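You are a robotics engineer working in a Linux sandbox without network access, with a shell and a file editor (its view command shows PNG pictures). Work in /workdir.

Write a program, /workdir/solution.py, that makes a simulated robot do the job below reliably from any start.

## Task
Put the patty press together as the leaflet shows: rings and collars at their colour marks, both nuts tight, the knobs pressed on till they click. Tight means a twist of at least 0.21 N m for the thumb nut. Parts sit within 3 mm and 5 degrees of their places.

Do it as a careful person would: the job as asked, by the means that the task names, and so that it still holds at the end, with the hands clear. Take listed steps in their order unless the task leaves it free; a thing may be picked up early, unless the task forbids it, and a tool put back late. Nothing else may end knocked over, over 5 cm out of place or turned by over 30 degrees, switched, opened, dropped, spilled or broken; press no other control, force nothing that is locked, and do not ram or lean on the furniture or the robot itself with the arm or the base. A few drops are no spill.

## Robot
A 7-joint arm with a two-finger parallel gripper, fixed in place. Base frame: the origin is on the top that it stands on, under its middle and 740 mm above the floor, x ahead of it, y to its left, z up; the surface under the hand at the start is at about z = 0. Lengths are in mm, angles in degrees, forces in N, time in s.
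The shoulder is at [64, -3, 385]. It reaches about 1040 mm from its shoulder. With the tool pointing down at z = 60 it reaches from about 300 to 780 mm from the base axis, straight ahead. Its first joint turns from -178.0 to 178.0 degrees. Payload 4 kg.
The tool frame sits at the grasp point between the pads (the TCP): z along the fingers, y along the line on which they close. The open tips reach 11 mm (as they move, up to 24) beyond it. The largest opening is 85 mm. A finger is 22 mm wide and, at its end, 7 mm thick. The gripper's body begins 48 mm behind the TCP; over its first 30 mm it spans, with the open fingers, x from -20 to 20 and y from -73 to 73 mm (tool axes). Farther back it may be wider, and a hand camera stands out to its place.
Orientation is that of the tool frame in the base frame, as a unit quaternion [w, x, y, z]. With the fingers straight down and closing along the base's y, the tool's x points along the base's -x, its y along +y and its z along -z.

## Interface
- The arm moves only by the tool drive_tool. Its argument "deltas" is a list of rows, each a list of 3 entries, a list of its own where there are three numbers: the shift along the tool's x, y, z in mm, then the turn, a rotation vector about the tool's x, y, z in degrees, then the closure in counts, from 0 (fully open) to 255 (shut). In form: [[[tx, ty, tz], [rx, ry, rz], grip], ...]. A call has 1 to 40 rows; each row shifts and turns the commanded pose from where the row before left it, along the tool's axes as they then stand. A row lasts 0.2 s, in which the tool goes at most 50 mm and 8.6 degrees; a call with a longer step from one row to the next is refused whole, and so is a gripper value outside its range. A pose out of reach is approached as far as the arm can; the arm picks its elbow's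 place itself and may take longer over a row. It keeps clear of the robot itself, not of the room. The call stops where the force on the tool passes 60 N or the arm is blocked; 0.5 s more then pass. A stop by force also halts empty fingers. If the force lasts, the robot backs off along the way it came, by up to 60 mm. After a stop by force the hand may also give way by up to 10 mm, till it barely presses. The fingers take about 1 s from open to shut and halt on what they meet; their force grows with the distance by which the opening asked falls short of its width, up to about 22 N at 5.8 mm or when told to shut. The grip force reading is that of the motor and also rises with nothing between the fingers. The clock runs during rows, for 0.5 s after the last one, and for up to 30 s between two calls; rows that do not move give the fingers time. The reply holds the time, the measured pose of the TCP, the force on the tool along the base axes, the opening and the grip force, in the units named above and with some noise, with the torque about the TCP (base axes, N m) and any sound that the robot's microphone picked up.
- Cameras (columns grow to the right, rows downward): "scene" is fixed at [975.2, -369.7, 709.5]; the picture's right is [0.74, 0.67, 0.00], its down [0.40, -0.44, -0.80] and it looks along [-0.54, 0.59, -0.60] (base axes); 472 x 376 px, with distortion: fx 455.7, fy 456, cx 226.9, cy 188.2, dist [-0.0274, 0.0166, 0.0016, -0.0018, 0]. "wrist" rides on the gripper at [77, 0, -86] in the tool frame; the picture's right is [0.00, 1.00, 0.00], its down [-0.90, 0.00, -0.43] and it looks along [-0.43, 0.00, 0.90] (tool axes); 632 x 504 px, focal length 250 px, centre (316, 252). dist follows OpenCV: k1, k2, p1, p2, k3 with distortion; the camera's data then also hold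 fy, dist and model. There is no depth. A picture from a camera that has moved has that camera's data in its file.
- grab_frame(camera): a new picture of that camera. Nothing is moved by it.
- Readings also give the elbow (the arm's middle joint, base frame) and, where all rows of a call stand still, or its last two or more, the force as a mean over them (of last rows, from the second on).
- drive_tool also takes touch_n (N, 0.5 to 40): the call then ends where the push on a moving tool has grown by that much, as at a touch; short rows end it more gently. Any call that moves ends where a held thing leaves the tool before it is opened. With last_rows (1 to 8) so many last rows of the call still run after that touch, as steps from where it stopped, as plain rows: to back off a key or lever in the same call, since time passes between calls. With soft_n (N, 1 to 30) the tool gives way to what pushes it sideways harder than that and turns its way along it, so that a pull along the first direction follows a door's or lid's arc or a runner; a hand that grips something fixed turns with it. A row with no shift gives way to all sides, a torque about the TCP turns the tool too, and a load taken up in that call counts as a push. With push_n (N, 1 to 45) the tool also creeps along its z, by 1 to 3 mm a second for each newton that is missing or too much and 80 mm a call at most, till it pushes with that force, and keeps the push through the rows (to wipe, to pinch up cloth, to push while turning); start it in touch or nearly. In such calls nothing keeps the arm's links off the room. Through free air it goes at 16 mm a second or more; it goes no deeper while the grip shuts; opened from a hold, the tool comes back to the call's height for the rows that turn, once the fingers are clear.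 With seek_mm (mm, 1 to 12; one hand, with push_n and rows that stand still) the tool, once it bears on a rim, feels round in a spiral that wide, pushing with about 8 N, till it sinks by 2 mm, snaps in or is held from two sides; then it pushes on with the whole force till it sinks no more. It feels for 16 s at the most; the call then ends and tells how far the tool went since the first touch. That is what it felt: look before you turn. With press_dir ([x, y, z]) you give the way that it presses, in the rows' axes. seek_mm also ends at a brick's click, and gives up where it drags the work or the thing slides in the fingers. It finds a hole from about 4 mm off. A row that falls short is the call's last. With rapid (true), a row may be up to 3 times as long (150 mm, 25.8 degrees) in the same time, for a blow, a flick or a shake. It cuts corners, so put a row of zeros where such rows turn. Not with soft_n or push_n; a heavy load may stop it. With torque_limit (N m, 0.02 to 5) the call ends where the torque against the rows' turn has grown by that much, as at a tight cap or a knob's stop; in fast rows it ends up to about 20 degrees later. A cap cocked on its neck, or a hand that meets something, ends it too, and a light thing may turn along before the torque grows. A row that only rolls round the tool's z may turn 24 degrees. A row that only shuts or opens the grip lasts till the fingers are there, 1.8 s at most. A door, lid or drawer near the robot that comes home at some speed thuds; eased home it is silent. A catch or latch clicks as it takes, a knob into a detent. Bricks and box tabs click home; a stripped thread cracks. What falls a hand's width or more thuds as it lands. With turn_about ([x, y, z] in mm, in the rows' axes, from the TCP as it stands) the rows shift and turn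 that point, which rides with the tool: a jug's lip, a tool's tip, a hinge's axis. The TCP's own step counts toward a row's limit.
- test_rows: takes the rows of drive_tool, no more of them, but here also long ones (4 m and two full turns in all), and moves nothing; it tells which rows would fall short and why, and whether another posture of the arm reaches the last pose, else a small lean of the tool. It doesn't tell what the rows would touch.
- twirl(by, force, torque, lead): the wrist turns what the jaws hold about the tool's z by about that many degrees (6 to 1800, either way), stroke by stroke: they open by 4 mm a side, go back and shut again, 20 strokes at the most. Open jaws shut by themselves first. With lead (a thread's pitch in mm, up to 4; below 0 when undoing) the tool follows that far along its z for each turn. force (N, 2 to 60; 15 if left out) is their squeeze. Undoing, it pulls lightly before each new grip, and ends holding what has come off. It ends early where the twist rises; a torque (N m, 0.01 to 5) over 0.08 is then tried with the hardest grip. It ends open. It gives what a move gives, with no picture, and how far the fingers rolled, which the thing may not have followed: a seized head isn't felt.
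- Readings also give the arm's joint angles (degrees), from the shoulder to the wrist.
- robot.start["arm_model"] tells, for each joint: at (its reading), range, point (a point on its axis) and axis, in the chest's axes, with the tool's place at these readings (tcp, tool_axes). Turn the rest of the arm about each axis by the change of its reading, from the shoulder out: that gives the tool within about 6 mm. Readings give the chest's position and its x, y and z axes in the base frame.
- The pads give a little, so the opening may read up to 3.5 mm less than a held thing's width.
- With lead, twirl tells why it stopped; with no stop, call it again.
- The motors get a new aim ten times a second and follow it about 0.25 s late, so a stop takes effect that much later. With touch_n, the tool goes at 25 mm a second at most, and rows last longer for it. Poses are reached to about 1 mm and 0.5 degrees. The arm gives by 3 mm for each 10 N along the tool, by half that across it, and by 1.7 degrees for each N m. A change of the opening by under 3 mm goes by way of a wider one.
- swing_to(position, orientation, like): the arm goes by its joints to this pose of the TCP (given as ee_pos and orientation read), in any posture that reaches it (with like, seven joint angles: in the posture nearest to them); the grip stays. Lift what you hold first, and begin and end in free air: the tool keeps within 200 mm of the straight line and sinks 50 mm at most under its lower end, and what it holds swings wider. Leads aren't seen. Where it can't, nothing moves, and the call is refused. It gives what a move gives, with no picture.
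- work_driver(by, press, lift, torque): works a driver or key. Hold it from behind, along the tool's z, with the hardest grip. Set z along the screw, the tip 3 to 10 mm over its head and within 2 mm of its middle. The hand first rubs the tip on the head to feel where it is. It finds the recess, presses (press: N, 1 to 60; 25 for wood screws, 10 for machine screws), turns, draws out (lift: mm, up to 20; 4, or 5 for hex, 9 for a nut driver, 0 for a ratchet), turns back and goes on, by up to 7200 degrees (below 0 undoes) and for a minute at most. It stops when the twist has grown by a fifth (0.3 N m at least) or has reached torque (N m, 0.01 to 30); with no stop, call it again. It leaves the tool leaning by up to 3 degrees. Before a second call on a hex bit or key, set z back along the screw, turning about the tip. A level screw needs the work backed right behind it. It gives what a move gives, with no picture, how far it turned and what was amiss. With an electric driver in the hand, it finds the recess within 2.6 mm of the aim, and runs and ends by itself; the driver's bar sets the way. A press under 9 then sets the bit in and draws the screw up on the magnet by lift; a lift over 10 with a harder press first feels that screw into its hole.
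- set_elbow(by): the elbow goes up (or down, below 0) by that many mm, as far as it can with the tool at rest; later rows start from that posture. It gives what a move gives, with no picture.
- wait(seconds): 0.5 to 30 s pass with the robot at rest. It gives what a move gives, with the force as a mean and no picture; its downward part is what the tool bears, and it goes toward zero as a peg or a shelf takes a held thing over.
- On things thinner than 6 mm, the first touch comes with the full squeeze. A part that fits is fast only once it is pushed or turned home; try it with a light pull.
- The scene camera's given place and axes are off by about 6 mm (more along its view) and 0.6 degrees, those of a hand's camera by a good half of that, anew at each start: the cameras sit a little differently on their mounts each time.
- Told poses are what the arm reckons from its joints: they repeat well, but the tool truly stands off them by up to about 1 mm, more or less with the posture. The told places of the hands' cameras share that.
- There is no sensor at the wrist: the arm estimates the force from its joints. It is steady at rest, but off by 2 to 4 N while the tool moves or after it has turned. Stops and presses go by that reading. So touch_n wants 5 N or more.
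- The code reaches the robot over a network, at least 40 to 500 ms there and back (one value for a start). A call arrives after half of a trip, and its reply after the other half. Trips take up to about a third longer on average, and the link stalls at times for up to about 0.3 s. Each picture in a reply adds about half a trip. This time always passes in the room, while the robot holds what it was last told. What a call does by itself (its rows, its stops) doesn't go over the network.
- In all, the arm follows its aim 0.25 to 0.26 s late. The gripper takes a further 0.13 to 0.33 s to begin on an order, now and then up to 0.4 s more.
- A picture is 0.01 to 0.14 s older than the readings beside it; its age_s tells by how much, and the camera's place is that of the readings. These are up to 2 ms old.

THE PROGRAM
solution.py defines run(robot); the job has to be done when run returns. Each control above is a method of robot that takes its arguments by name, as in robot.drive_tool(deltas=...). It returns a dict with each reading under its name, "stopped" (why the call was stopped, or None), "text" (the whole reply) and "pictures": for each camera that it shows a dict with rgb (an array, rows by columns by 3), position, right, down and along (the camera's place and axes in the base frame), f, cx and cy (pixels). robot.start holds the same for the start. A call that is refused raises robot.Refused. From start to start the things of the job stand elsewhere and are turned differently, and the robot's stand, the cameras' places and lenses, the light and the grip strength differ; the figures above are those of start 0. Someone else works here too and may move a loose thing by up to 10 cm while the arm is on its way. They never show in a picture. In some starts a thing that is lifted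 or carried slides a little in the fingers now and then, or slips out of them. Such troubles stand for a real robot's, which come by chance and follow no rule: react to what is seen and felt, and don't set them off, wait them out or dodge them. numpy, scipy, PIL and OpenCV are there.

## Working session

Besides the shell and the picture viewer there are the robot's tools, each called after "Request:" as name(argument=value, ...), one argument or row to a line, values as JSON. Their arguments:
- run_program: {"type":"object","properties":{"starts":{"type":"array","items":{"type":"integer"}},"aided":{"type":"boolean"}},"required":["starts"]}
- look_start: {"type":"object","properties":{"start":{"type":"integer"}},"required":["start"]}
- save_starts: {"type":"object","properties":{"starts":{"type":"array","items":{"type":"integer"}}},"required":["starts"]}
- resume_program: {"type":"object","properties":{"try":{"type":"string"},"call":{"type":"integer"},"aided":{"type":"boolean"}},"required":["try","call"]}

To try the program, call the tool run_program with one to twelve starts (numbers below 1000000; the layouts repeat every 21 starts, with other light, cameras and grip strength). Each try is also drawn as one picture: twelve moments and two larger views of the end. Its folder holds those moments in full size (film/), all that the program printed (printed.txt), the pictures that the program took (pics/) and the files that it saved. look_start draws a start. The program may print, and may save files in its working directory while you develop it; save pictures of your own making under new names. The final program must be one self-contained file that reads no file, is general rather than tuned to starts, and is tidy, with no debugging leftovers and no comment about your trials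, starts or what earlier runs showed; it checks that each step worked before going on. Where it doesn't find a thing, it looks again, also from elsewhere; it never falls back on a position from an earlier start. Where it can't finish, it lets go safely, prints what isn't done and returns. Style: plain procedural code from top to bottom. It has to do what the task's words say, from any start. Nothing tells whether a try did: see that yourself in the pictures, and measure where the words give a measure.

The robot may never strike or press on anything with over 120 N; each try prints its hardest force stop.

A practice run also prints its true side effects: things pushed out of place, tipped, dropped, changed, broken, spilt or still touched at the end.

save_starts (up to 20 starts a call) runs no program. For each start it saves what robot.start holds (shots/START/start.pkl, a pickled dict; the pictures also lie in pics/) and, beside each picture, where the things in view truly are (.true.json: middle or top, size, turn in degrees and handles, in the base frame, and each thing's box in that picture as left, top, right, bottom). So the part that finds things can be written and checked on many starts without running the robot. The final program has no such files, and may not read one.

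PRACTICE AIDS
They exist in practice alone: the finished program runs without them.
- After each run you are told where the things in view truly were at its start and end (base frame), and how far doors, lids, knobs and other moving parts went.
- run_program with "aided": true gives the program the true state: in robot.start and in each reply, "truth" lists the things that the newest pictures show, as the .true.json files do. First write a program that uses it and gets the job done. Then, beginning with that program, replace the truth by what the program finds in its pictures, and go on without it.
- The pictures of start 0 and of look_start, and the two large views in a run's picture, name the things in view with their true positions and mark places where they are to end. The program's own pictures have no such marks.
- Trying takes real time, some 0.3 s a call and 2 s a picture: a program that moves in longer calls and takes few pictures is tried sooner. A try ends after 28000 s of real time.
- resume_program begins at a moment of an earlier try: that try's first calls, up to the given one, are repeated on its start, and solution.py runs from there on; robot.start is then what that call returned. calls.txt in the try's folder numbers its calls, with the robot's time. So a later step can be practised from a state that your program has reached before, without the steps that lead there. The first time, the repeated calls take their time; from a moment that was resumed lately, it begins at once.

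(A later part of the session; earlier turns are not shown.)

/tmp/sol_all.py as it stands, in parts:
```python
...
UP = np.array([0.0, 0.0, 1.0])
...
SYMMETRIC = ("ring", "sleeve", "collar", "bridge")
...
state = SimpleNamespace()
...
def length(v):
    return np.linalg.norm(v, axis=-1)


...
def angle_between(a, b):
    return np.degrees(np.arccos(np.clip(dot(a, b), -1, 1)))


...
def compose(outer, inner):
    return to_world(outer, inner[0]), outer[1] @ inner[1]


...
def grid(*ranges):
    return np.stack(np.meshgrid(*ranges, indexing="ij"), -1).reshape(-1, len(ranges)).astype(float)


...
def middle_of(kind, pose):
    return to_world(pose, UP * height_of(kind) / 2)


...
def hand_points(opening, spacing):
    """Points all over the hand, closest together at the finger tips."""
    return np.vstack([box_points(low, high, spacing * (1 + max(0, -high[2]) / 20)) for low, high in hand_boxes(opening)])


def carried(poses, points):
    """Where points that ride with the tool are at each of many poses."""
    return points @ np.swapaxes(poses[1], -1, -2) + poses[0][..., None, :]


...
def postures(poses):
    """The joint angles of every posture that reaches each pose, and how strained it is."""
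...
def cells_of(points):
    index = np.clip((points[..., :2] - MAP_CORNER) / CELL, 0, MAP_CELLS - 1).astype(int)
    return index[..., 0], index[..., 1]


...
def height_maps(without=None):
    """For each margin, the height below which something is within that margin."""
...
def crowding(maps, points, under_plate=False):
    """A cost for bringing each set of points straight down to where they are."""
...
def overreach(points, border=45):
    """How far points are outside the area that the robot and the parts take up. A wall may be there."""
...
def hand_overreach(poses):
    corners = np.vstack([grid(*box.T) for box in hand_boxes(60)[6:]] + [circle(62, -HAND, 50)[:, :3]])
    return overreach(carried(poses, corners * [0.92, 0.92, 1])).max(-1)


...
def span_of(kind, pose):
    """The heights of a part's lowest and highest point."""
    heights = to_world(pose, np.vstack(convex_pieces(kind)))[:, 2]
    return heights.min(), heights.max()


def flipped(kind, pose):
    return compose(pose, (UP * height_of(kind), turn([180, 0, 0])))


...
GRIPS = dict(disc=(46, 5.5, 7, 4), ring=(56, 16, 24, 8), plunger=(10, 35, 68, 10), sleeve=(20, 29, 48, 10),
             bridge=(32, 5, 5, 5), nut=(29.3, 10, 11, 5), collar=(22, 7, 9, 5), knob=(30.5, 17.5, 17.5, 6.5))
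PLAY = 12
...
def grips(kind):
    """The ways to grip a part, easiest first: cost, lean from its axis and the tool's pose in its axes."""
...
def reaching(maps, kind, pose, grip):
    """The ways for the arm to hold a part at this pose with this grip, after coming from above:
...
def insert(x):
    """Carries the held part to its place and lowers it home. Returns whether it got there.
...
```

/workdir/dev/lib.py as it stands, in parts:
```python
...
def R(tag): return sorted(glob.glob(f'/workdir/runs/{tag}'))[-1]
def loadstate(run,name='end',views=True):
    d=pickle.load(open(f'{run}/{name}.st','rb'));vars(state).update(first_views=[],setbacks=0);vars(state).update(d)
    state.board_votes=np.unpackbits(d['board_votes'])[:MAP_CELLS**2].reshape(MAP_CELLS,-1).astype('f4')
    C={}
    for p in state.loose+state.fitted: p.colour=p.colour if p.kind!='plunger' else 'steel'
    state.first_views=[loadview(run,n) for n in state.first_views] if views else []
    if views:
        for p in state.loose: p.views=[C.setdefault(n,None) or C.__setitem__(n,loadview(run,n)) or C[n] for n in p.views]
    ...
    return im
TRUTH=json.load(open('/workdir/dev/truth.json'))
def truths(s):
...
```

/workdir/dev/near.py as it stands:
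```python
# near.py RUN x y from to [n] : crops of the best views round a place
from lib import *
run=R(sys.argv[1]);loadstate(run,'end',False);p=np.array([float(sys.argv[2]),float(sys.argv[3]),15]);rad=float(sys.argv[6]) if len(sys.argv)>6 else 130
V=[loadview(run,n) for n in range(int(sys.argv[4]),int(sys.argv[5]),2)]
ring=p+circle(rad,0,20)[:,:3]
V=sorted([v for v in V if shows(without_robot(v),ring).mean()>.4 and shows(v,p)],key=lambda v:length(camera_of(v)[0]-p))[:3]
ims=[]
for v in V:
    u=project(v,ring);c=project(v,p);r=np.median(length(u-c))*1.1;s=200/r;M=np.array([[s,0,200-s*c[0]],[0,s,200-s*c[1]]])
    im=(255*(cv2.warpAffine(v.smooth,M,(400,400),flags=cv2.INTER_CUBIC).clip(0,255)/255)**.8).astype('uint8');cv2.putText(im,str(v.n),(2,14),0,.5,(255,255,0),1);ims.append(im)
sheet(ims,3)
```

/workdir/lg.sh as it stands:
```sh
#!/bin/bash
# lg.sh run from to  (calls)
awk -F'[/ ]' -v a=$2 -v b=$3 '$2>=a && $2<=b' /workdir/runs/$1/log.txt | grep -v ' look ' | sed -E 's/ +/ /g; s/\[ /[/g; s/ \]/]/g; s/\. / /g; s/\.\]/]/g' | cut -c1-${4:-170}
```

Request:
run_program(
  starts=[105,111,114,117],
  aided=true,
)

```text
start 105: the program ran to its end; ended at 944 s after 501 calls; force stops 1, the hardest at 60 N; side effects: none; picture: runs/019_start105/film.png
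truly, at the start (base frame, mm): press base middle [356.0, 166.0, 49.0], turned -87.0 degrees; mould disc middle [-194.0, 282.0, 6.0], turned 113.0 degrees; red mould ring middle [139.0, 271.0, 24.0], turned -1.0 degrees; press plunger middle [-166.0, 359.0, 42.0], turned -4.0 degrees; red stem collar middle [610.0, 160.0, 15.0], turned 124.0 degrees; mould disc middle [245.0, 118.0, 6.0], turned 39.0 degrees; yellow mould ring middle [-52.0, 270.0, 24.0], turned 0.0 degrees; press plunger middle [-39.0, 347.0, 50.0], turned 130.0 degrees; yellow stem collar middle [657.0, 194.0, 15.0], turned 75.0 degrees; mould disc middle [52.0, 389.0, 14.0], turned -82.0 degrees; green mould ring middle [46.0, 272.0, 24.0], turned -114.0 degrees; press plunger middle [366.0, 350.0, 42.0], turned -177.0 degrees; green stem collar middle [563.0, 132.0, 15.0], turned 2.0 degrees; spacer sleeve middle [447.0, 373.0, 29.0], turned -168.0 degrees; spacer sleeve middle [795.0, 130.0, 29.0], turned 76.0 degrees; press bridge middle [725.0, 275.0, 25.0], turned 90.0 degrees
truly, at the end (base frame, mm): press base middle [356.0, 166.0, 49.0], turned -87.0 degrees; red mould ring middle [354.0, 233.0, 30.0], turned -79.0 degrees; press plunger middle [362.0, 98.0, 67.0], turned -85.0 degrees; red stem collar middle [610.0, 160.0, 15.0], turned 124.0 degrees; yellow mould ring middle [357.0, 165.0, 30.0], turned -145.0 degrees; press plunger middle [357.0, 164.0, 67.0], turned 12.0 degrees; yellow stem collar middle [657.0, 194.0, 15.0], turned 75.0 degrees; green mould ring middle [361.0, 98.0, 30.0], turned 176.0 degrees; press plunger middle [353.0, 233.0, 67.0], turned 159.0 degrees; green stem collar middle [563.0, 132.0, 15.0], turned 2.0 degrees; spacer sleeve middle [363.0, 46.0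, 43.0], turned -32.0 degrees; spacer sleeve middle [350.0, 287.0, 43.0], turned 25.0 degrees; press bridge middle [536.0, 260.0, 24.0], turned 74.0 degrees; plunger knob middle [426.0, 275.0, 14.0], turned 90.0 degrees; plunger knob middle [585.0, 238.0, 24.0], turned 76.0 degrees; plunger knob middle [656.0, 267.0, 21.0], turned -143.0 degrees
Not done: no black bridge was found. Still to be fitted: bridge, nut, nut, collar, collar, collar, knob, knob, knob
11 fitted; cpu 153 | search12@44; slid ring [ 0.8 -0.   6.9]@108; DROP ring@142; insertfail@142; search2@151; slid plunger [0.1 0.1 1.7]@195; slid plunger [0.1 0.2 1.6]@214; DROP sleeve@231; insertfail@231; search2@240; setdown True@271; search0@276; travelfail@286; insertfail@287; search2@296; setdown True@309; search0@314; DROP bridge@342; insertfail@342; search32['bridge']@419; search32['bridge']@498

start 111: the program ran to its end; ended at 760 s after 229 calls; force stops 7, the hardest at 65 N; side effects: none; picture: runs/019_start111/film.png
truly, at the start (base frame, mm): press base middle [258.0, 281.0, 49.0], turned -92.0 degrees; red mould ring middle [87.0, 296.0, 24.0], turned -115.0 degrees; press plunger middle [-78.0, 417.0, 50.0], turned -131.0 degrees; red stem collar middle [566.0, 251.0, 15.0], turned -178.0 degrees; mould disc middle [94.0, 387.0, 14.0], turned 45.0 degrees; yellow mould ring middle [-102.0, 304.0, 24.0], turned 0.0 degrees; press plunger middle [12.0, 388.0, 50.0], turned 21.0 degrees; yellow stem collar middle [604.0, 236.0, 15.0], turned -69.0 degrees; mould disc middle [-193.0, 260.0, 6.0], turned -70.0 degrees; green mould ring middle [-8.0, 309.0, 24.0], turned 107.0 degrees; press plunger middle [-196.0, 435.0, 42.0], turned 71.0 degrees; green stem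 collar middle [491.0, 231.0, 15.0], turned 40.0 degrees; spacer sleeve middle [538.0, 407.0, 37.0], turned -151.0 degrees; spacer sleeve middle [420.0, 244.0, 29.0], turned -170.0 degrees; press bridge middle [675.0, 325.0, 25.0], turned 90.0 degrees; plunger knob middle [485.0, 290.0, 21.0], turned 0.0 degrees
truly, at the end (base frame, mm): press base middle [258.0, 281.0, 49.0], turned -92.0 degrees; mould disc middle [-102.0, 209.0, 14.0], turned 0.0 degrees; red mould ring middle [87.0, 296.0, 24.0], turned -115.0 degrees; press plunger middle [-78.0, 417.0, 50.0], turned -131.0 degrees; red stem collar middle [566.0, 251.0, 15.0], turned -178.0 degrees; mould disc middle [260.0, 350.0, 20.0], turned -10.0 degrees; yellow mould ring middle [422.0, 110.0, 16.0], turned 23.0 degrees; press plunger middle [12.0, 388.0, 50.0], turned 21.0 degrees; yellow stem collar middle [604.0, 236.0, 15.0], turned -69.0 degrees; mould disc middle [-292.0, 185.0, 6.0], turned -154.0 degrees; green mould ring middle [370.0, 191.0, 16.0], turned 29.0 degrees; press plunger middle [-196.0, 435.0, 42.0], turned 71.0 degrees; green stem collar middle [491.0, 231.0, 15.0], turned 40.0 degrees; spacer sleeve middle [538.0, 407.0, 37.0], turned -151.0 degrees; spacer sleeve middle [420.0, 244.0, 29.0], turned -170.0 degrees; press bridge middle [675.0, 325.0, 25.0], turned 90.0 degrees
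Not done: the pale disc could not be put at its place. Still to be fitted: disc, disc, ring, ring, ring, plunger, plunger, plunger, sleeve, sleeve, bridge, nut, nut, collar, collar, collar, knob, knob, knob
1 fitted; cpu 392 | search6@32; DROP disc@60; insertfail@60; search2@70; travelfail@90; pickfail disc@90; travelfail@109; pickfail disc@109; travelfail@132; pickfail disc@132; nomove@132; search0@140; nomove@140; search0@146; nomove@146; setdown True@158; search0@163; nomove@163; setdown True@175; search0@180; nomove@180; search0@185; nomove@185; search0@191; nomove@191; search0@197; nomove@197; search0@203; nomove@203; search0@209; nomove@209; travelfail@223; search0@227

start 114: the program ran to its end; ended at 964 s after 425 calls; force stops 0; side effects: none; picture: runs/019_start114/film.png
truly, at the start (base frame, mm): press base middle [496.0, 18.0, 49.0], turned -40.0 degrees; red mould ring middle [332.0, 159.0, 24.0], turned 40.0 degrees; press plunger middle [153.0, 362.0, 42.0], turned -27.0 degrees; red stem collar middle [563.0, -261.0, 15.0], turned 52.0 degrees; mould disc middle [330.0, -82.0, 6.0], turned 178.0 degrees; yellow mould ring middle [260.0, 253.0, 24.0], turned -158.0 degrees; press plunger middle [287.0, -7.0, 42.0], turned -131.0 degrees; yellow stem collar middle [604.0, -283.0, 15.0], turned -60.0 degrees; mould disc middle [449.0, -133.0, 6.0], turned 179.0 degrees; green mould ring middle [339.0, 307.0, 24.0], turned -147.0 degrees; press plunger middle [409.0, 234.0, 50.0], turned -56.0 degrees; green stem collar middle [500.0, -174.0, 7.0], turned -75.0 degrees; spacer sleeve middle [768.0, -361.0, 10.0], turned 40.0 degrees; spacer sleeve middle [711.0, -216.0, 37.0], turned -57.0 degrees; press bridge middle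 [743.0, -283.0, 25.0], turned 45.0 degrees; plunger knob middle [583.0, -173.0, 21.0], turned -45.0 degrees
truly, at the end (base frame, mm): press base middle [496.0, 18.0, 49.0], turned -40.0 degrees; red mould ring middle [445.0, 62.0, 30.0], turned 39.0 degrees; press plunger middle [495.0, 18.0, 67.0], turned -169.0 degrees; red stem collar middle [563.0, -261.0, 15.0], turned 52.0 degrees; yellow mould ring middle [495.0, 18.0, 30.0], turned 112.0 degrees; press plunger middle [549.0, -25.0, 67.0], turned -180.0 degrees; yellow stem collar middle [604.0, -283.0, 15.0], turned -60.0 degrees; green mould ring middle [549.0, -25.0, 30.0], turned 107.0 degrees; press plunger middle [445.0, 62.0, 67.0], turned -87.0 degrees; green stem collar middle [400.0, -169.0, 7.0], turned -92.0 degrees; spacer sleeve middle [768.0, -361.0, 10.0], turned 40.0 degrees; spacer sleeve middle [404.0, 96.0, 43.0], turned 73.0 degrees; press bridge middle [743.0, -283.0, 25.0], turned 45.0 degrees; plunger knob middle [583.0, -173.0, 21.0], turned -45.0 degrees; plunger knob middle [627.0, -216.0, 21.0], turned -45.0 degrees; plunger knob middle [421.0, -89.0, 13.0], turned -104.0 degrees
Not done: the pale sleeve could not be put at its place. Still to be fitted: sleeve, bridge, nut, nut, collar, collar, collar, knob, knob, knob
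10 fitted; cpu 372 | search8@35; pickfail disc@39; search0@44; DROP disc@54; insertfail@54; search4@67; nomove@105; search2@114; nomove@114; setdown True@126; search0@131; setdown True@145; search0@150; setdown True@163; search0@168; DROP ring@230; insertfail@230; search0@235; slid plunger [ 0.1 -0.   1.8]@281; nomove@326; search0@331; nomove@331; search0@336; nomove@336; search2@345; nomove@345; setdown True@357; search0@362; nomove@362; search0@367; nomove@367; search4@380; nomove@380; search0@385; nomove@385; search0@390; nomove@390; search0@395; nomove@395; search0@400; nomove@400; search0@405; nomove@405; search0@410; nomove@410; search0@415; nomove@415; search0@420

start 117: the program ran to its end; ended at 812 s after 400 calls; force stops 0; side effects: none; picture: runs/019_start117/film.png
truly, at the start (base frame, mm): press base middle [105.0, 320.0, 49.0], turned 139.0 degrees; red mould ring middle [-70.0, 439.0, 16.0], turned 12.0 degrees; press plunger middle [-310.0, 73.0, 42.0], turned 179.0 degrees; red stem collar middle [282.0, 525.0, 11.0], turned -164.0 degrees; mould disc middle [-107.0, 295.0, 14.0], turned 163.0 degrees; yellow mould ring middle [-329.0, 211.0, 24.0], turned 87.0 degrees; press plunger middle [-321.0, 327.0, 50.0], turned -171.0 degrees; yellow stem collar middle [286.0, 617.0, 15.0], turned 29.0 degrees; mould disc middle [-1.0, 279.0, 6.0], turned 139.0 degrees; green mould ring middle [-184.0, 249.0, 24.0], turned -25.0 degrees; press plunger middle [-33.0, 524.0, 42.0], turned 61.0 degrees; green stem collar middle [232.0, 479.0, 11.0], turned 140.0 degrees; spacer sleeve middle [47.0, 539.0, 29.0], turned 53.0 degrees; spacer sleeve middle [367.0, 534.0, 29.0], turned 80.0 degrees; press bridge middle [283.0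, 742.0, 25.0], turned 135.0 degrees; plunger knob middle [180.0, 536.0, 21.0], turned -25.0 degrees
truly, at the end (base frame, mm): press base middle [105.0, 320.0, 49.0], turned 139.0 degrees; mould disc middle [53.0, 364.0, 20.0], turned -107.0 degrees; red mould ring middle [156.0, 275.0, 30.0], turned 95.0 degrees; press plunger middle [105.0, 319.0, 67.0], turned 108.0 degrees; red stem collar middle [282.0, 525.0, 11.0], turned -164.0 degrees; yellow mould ring middle [106.0, 319.0, 30.0], turned 46.0 degrees; press plunger middle [74.0, 264.0, 21.0], turned -138.0 degrees; yellow stem collar middle [286.0, 617.0, 15.0], turned 29.0 degrees; green mould ring middle [53.0, 365.0, 30.0], turned -163.0 degrees; press plunger middle [155.0, 275.0, 67.0], turned 54.0 degrees; green stem collar middle [232.0, 479.0, 11.0], turned 140.0 degrees; spacer sleeve middle [47.0, 539.0, 29.0], turned 53.0 degrees; spacer sleeve middle [367.0, 534.0, 29.0], turned 80.0 degrees; press bridge middle [283.0, 742.0, 25.0], turned 135.0 degrees; plunger knob middle [180.0, 536.0, 21.0], turned -25.0 degrees; plunger knob middle [217.0, 626.0, 21.0], turned 45.0 degrees
Not done: the steel plunger could not be put at its place. Still to be fitted: plunger, sleeve, sleeve, bridge, nut, nut, collar, collar, collar, knob, knob, knob
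8 fitted; cpu 283 | search4@26; DROP disc@53; insertfail@53; search0@59; pickfail disc@81; search0@86; DROP plunger@188; insertfail@188; search0@194; pickfail plunger@197; search0@201; travelfail@211; setdown False@211; search0@216; setdown True@228; search0@233; pickfail plunger@255; search0@260; pickfail plunger@266; search0@271; pickfail plunger@276; search0@281; pickfail plunger@286; search0@291; pickfail plunger@296; search4@309; nomove@309; search2@318; nomove@318; search2@327; pickfail plunger@332; search0@337; pickfail plunger@342; search0@347; nomove@347; search2@356; nomove@356; search2@365; nomove@365; search4@378; pickfail plunger@383; search0@388; pickfail plunger@393; search0@398
```

```bash
cd /workdir
g(){ ./lg.sh $1 $2 $3 400 | sed -E 's/; the commanded pose is now the measured one//; s/REFUSED.*/REF/; s/^[0-9]+\///' | cut -c1-${4:-150}; }; g 019_start105 276 287 | grep -E 'pick|swing'; g 019_start111 70 92 | grep -E 'pick |swing' | head -12
```

```text
276 pick sleeve [239.6 341.4 0] t0.0 s0.76 cost 12 lean 0.0 to [363.6 45.7 14]
277 swing [494 188 345] [47 18 -1 141 -58 -49 -107] dq 1 w 69.7
278 swing [240 342 207] [62 27 0 114 0 39 -53] dq 0 w 69.7
286 swing [347 189 207] [33 23 1 122 -1 35 -84] dq 15 the held thing left the tool w 0.0
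287 swing [364 46 206] [9 19 0 128 0 32 -113] dq 0 w 0.0
70 pick disc [-291.7 184 0] t0.0 s0.74 cost 32 lean 24.0 to [257.2 280.6 14]
71 swing [-282 192 172] [84 69 -81 122 69 45 17] dq 5 w 69.5
72 swing [-282 193 172] [84 69 -81 122 69 45 17] dq 3 w 69.5
73 swing [-282 193 176] [84 68 -81 122 69 46 17] dq 4 w 69.5
74 swing [-265 189 166] [84 67 -80 124 69 46 16] dq 3 w 69.5
75 swing [-280 188 167] [85 69 -80 123 70 46 16] dq 4 w 69.5
76 swing [-281 188 168] [85 69 -80 123 70 45 16] dq 3 w 69.5
77 swing [-280 188 168] [85 68 -80 123 70 45 16] dq 5 w 69.5
78 swing [-264 168 162] [84 70 -81 128 74 44 18] dq 3 w 69.5
79 swing [-281 181 168] [86 67 -80 124 72 45 14] dq 5 w 69.5
80 swing [-263 168 161] [88 66 -79 125 69 47 13] dq 3 w 69.5
81 swing [-280 182 167] [87 67 -80 124 71 45 15] dq 5 w 69.5
```

```bash
cd /workdir && grep -hE 'swing.*(block|force)' runs/019_start{111,105}/log.txt | sed -E 's/ +/ /g' | cut -c1-190 | head -4; grep -hE 'drive.*(block|passe|60 N)' runs/019_start{105,111}/log.txt | sed -E 's/ +/ /g' | cut -c1-170 | head -3;  ./lg.sh 019_start105 255 271 130 | grep -E 'pick |drive' | cut -d/ -f2-; sed -n '72,73p' runs/019_start111/calls.txt | cut -c1-300
```

```text
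233/110 swing [-301. 41. 278.] [ 77 78 -77 133 16 18 8] dq 74 the force on the tool passed its limit at 60 N (the readings are from after the stop); the commanded pose is now the measured on
242/112 swing [-292. 99. 235.] [ 76 74 -62 125 -14 28 2] dq 31 the arm was blocked (hand on something outside); the commanded pose is now the measured one w 71.3
252/114 swing [-301. 98. 255.] [ 77 66 -73 128 11 21 16] dq 40 the arm was blocked (hand on something outside); the commanded pose is now the measured one w 70.8
260/116 swing [-296. 61. 237.] [ 81 70 -70 129 9 21 -2] dq 45 the arm was blocked (hand on something outside); the commanded pose is now the measured one w 70.8
255 drive [349.7 290.5 75.6] F [-0.3 -0.2 -0.2] w 19.6 j [54 -148] stopped in row 3: the force on the tool changed by as much 
256 drive [349.7 290.5 75.5] F [0 0 -0.7] w 31.6 j [54 -148] 
257 drive [349.9 290.7 170.7] F [0.1 0.9 -4.2] w 31.6 j [54 -144] 
258 pick sleeve [438.8 340.8 6.5] t87.7 s0.73 cost 46 lean 55.0 to [240 340 3]
261 drive [485.9 345.6 56.4] F [-2.2 2 0.6] w 31.6 j [31 -23] 
263 drive [484.9 347.1 32] F [2.5 -0.7 0.3] w 31.6 j [32 -25] 
264 drive [485.1 347 32.2] F [2.3 -0.8 0.2] w 19.6 j [32 -25] 
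266 drive [485.7 346.3 176.2] F [1.3 -1.1 -2.2] w 19.6 j [32 -27] 
269 drive [218.2 340.6 65.3] F [-1.4 -2.7 -1.5] w 19.6 j [84 -11] 
270 drive [217.7 341.2 49.5] F [-0.8 1 0.7] w 19.3 j [85 -12] stopped in row 11: the force on the tool changed by as much as w
271 drive [217.7 341.2 49.4] F [-0.5 1.1 -0.9] w 32.5 j [85 -12] 
72 173.3 s swing_to
73 174.5 s swing_to
```

```bash
cd /workdir && cat > dev/why.py <<'E'
# why.py RUN STATE kind [index] : cheapest picks and puts per lean
from lib import *
import lib
loadstate(R(sys.argv[1]),sys.argv[2],False);kind=sys.argv[3]
p=[p for p in state.loose if p.kind==kind][int(sys.argv[4]) if len(sys.argv)>4 else -1];print(p.pose[0],p.pose[1][:,2],span_of(kind,p.pose))
maps=height_maps(p);m=middle_of(kind,p.pose);c=state.clutter[length((state.clutter-m)[:,:2])<90];print('clutter',len(c),c[:3],'board',(maps[2][cells_of(m+grid(np.arange(-40,41,4),np.arange(-40,41,4),[0]))]==8).mean().round(2))
out={}
for cost,lean,grip in grips(kind):
    for pose in [p.pose]+[flipped(kind,p.pose)]*(kind in SYMMETRIC):
        if abs(lean-angle_between(pose[1][:,2],UP))<66:
            c,l,j=reaching(maps,kind,pose,grip);k=c.argmin()
            if c[k]+cost<out.get(lean,[1e9])[0]:
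                T=compose(pose,(l[0][k],l[1][k]));T=(T[0][None],T[1][None]);P=carried(T,hand_points(GRIPS[kind][0]+PLAY,4.))
                out[lean]=(c[k]+cost,cost,crowding(maps,P,True)[0],hand_overreach(T)[0],postures(T)[1].min(),P[...,2].min())
for lean in out: print(lean,'total %.0f grip %.0f crowd %.0f over %.0f strain %.0f low %.1f'%out[lean])
E
cd dev; python why.py 019_start114 c105 disc | head -7; python why.py 019_start114 c326 sleeve | head -9; python why.py 018_start114 c68 disc | head -5
```

```text
[447.62 -79.87  11.  ] [ 0.  0. -1.] (np.float64(3.0774721171411556e-06), np.float64(11.000004203956328))
clutter 0 [] board 0.0
115 total 435 grip 43 crowd 217 over 0 strain 7 low -1.5
125 total 64 grip 49 crowd 3 over 0 strain 0 low 3.7
135 total 55 grip 52 crowd 0 over 0 strain 0 low 4.1
146 total 53 grip 47 crowd 0 over 0 strain 0 low 3.0
[ 786.02 -382.15   10.65] [-0.64  0.77  0.  ] (np.float64(0.6526029805051561), np.float64(20.89270049832865))
clutter 11 [[ 765. -315.  195.]
 [ 765. -315.  198.]
 [ 768. -318.  198.]] board 0.12
24 total 1047 grip 33 crowd 987 over 0 strain 0 low 3.7
34 total 221 grip 23 crowd 13 over 184 strain inf low 3.1
45 total 173 grip 18 crowd 0 over 172 strain inf low 3.0
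55 total 187 grip 30 crowd 1 over 138 strain inf low 1.0
65 total 189 grip 37 crowd 47 over 136 strain inf low 0.5
[ 48.2  234.74   0.  ] [0. 0. 1.] (np.float64(6.213846662073579e-07), np.float64(11.000001467571487))
clutter 0 [] board 0.09
0 total 202 grip 5 crowd 193 over 23 strain inf low 6.6
7 total 30 grip 10 crowd 12 over 23 strain 2 low 6.5
15 total 33 grip 7 crowd 6 over 54 strain 0 low 3.7
```

```bash
cd /workdir && cat > /tmp/a.py <<'E'
import sys,re;sys.path.insert(0,'/workdir/dev')
from lib import *
from scipy.sparse.csgraph import connected_components
for run in sorted(glob.glob('/workdir/runs/01[89]*')):
    loadstate(run,'end',False);C=state.clutter
    if not len(C): continue
    T=cKDTree(C);n,L=connected_components(T.sparse_distance_matrix(T,14));state.visited=[]
    st=sorted(glob.glob(run+'/c*.st'),key=lambda f:int(f.split('/c')[-1][:-3]))[0];loadstate(run,st.split('/')[-1][:-3],False)
    print(run[-12:].replace('start',''),' '.join('%d:(%d,%d,%d-%d)'%((L==k).sum(),*C[L==k].mean(0)[:2],C[L==k][:,2].min(),C[L==k][:,2].max()) for k in range(n) if overreach(C[L==k].mean(0),0)==0 and (L==k).sum()<300)[:230])
E
python /tmp/a.py; ./lg.sh 019_start117 188 300 130 | grep -E 'pick |sight F|travelf|foot|setdown' | cut -d/ -f2- | head -14
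```

```text
018_105 14:(475,385,30-48) 14:(628,300,114-120) 15:(663,313,99-120)
018_106 
018_108 
018_109 5:(30,379,156-159) 7:(487,376,27-33) 6:(556,376,27-33)
018_110 7:(401,244,147-150) 10:(539,432,30-33) 3:(566,307,30-33)
018_111 5:(13,228,27-33) 33:(51,329,27-39) 6:(136,384,27-30) 4:(180,333,30-33) 23:(454,250,39-48) 14:(465,181,135-144) 7:(552,431,30-39)
018_112 
018_113 5:(393,260,141-144)
018_114 3:(331,300,30-30) 2:(450,237,54-57) 3:(483,186,27-30) 6:(646,22,30-33)
018_116 6:(-99,181,105-111) 3:(107,246,30-30) 4:(129,232,30-33) 4:(329,270,147-150) 3:(344,448,33-36) 1:(513,366,33-33) 7:(536,426,27-30)
018_117 4:(-230,195,105-111) 3:(-174,249,30-33) 12:(-103,216,27-33) 11:(-81,547,30-39) 12:(-27,428,30-45) 12:(0,241,30-36) 18:(22,239,27-30) 18:(51,511,30-45) 31:(61,241,48-75) 9:(60,243,27-30) 18:(65,561,45-51) 9:(133,188,27-33) 53:(142,
018_123 9:(-24,324,51-60) 3:(-13,320,30-33) 1:(129,324,30-30) 160:(346,472,27-45) 1:(525,534,36-36) 5:(687,218,33-36)
019_105 12:(-98,178,105-108) 11:(198,334,141-147) 15:(433,273,27-33) 186:(531,258,27-45) 254:(565,367,27-42) 5:(567,227,30-30)
019_111 1:(-194,311,392-392) 1:(-184,318,400-400) 1:(-175,256,289-289) 1:(-173,326,407-407) 1:(-164,265,295-295) 1:(-163,333,415-415) 1:(-154,273,301-301) 1:(-153,340,422-422) 1:(-151,222,326-326) 3:(-143,258,369-387) 1:(-143,282,306-306)
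019_114 7:(256,263,45-51) 1:(495,150,45-45) 2:(592,54,42-45) 12:(692,-222,102-105) 12:(735,-133,27-36) 11:(769,-318,195-204) 7:(780,-336,78-84)
019_117 8:(-169,437,30-36) 12:(-100,182,102-111) 8:(-91,218,27-30) 21:(-68,236,27-36) 188:(6,237,27-45) 12:(-27,428,33-45) 2:(33,561,27-30) 1:(42,564,45-45) 19:(54,239,51-69)
188 foot [27.5 331.1 128.1] 5.7
194 pick plunger [-311 72.2 0] t0.0 s0.65 cost 24 lean 34.0 to [300 320 3]
197 sight False plunger [-310.4 72.7 0] t0.0 s0.33 d [0.5 0.5 0]
201 pick plunger [-310 72.4 0] t0.0 s0.76 cost 23 lean 34.0 to [300 320 3]
211 !! travelfail
211 !! setdown False
216 pick plunger [264 346.1 24.6] t106.3 s0.66 cost 51 lean 55.0 to [310 280 3]
228 !! setdown True
233 pick plunger [310.8 279.6 0] t0.0 s0.58 cost 6 lean 0.0 to [105.8 319.6 25]
247 foot [105.7 319.8 24.7] 0.0
250 pick plunger [60.1 298 36.9] t111.6 s0.66 cost 146 lean 115.0 to [333.6 294.8 26]
260 pick plunger [56.8 296.2 39.6] t116.5 s0.66 cost 148 lean 115.0 to [333.6 294.8 26]
271 pick plunger [56.9 296.1 39.3] t116.2 s0.70 cost 146 lean 115.0 to [333.6 294.8 26]
281 pick plunger [57 296.2 39.1] t116.1 s0.70 cost 147 lean 115.0 to [333.6 294.8 26]
```

```bash
cd /workdir
grep -m1 '/24[89] .*look' runs/019_start117/log.txt; grep -m1 '/34[3-9] .*look' runs/019_start105/log.txt; cd dev; python near.py 019_start117 70 270 88 130 90; cp ../pics/a.png /tmp/1.png; python near.py 019_start105 536 260 124 180 150; python -c "
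from PIL import Image
import numpy as np
Image.fromarray(np.vstack([np.array(Image.open('/tmp/1.png'))[50:350],np.array(Image.open('/workdir/pics/a.png'))])).save('/workdir/pics/a.png')"
```

```text
643/345   look 121
```

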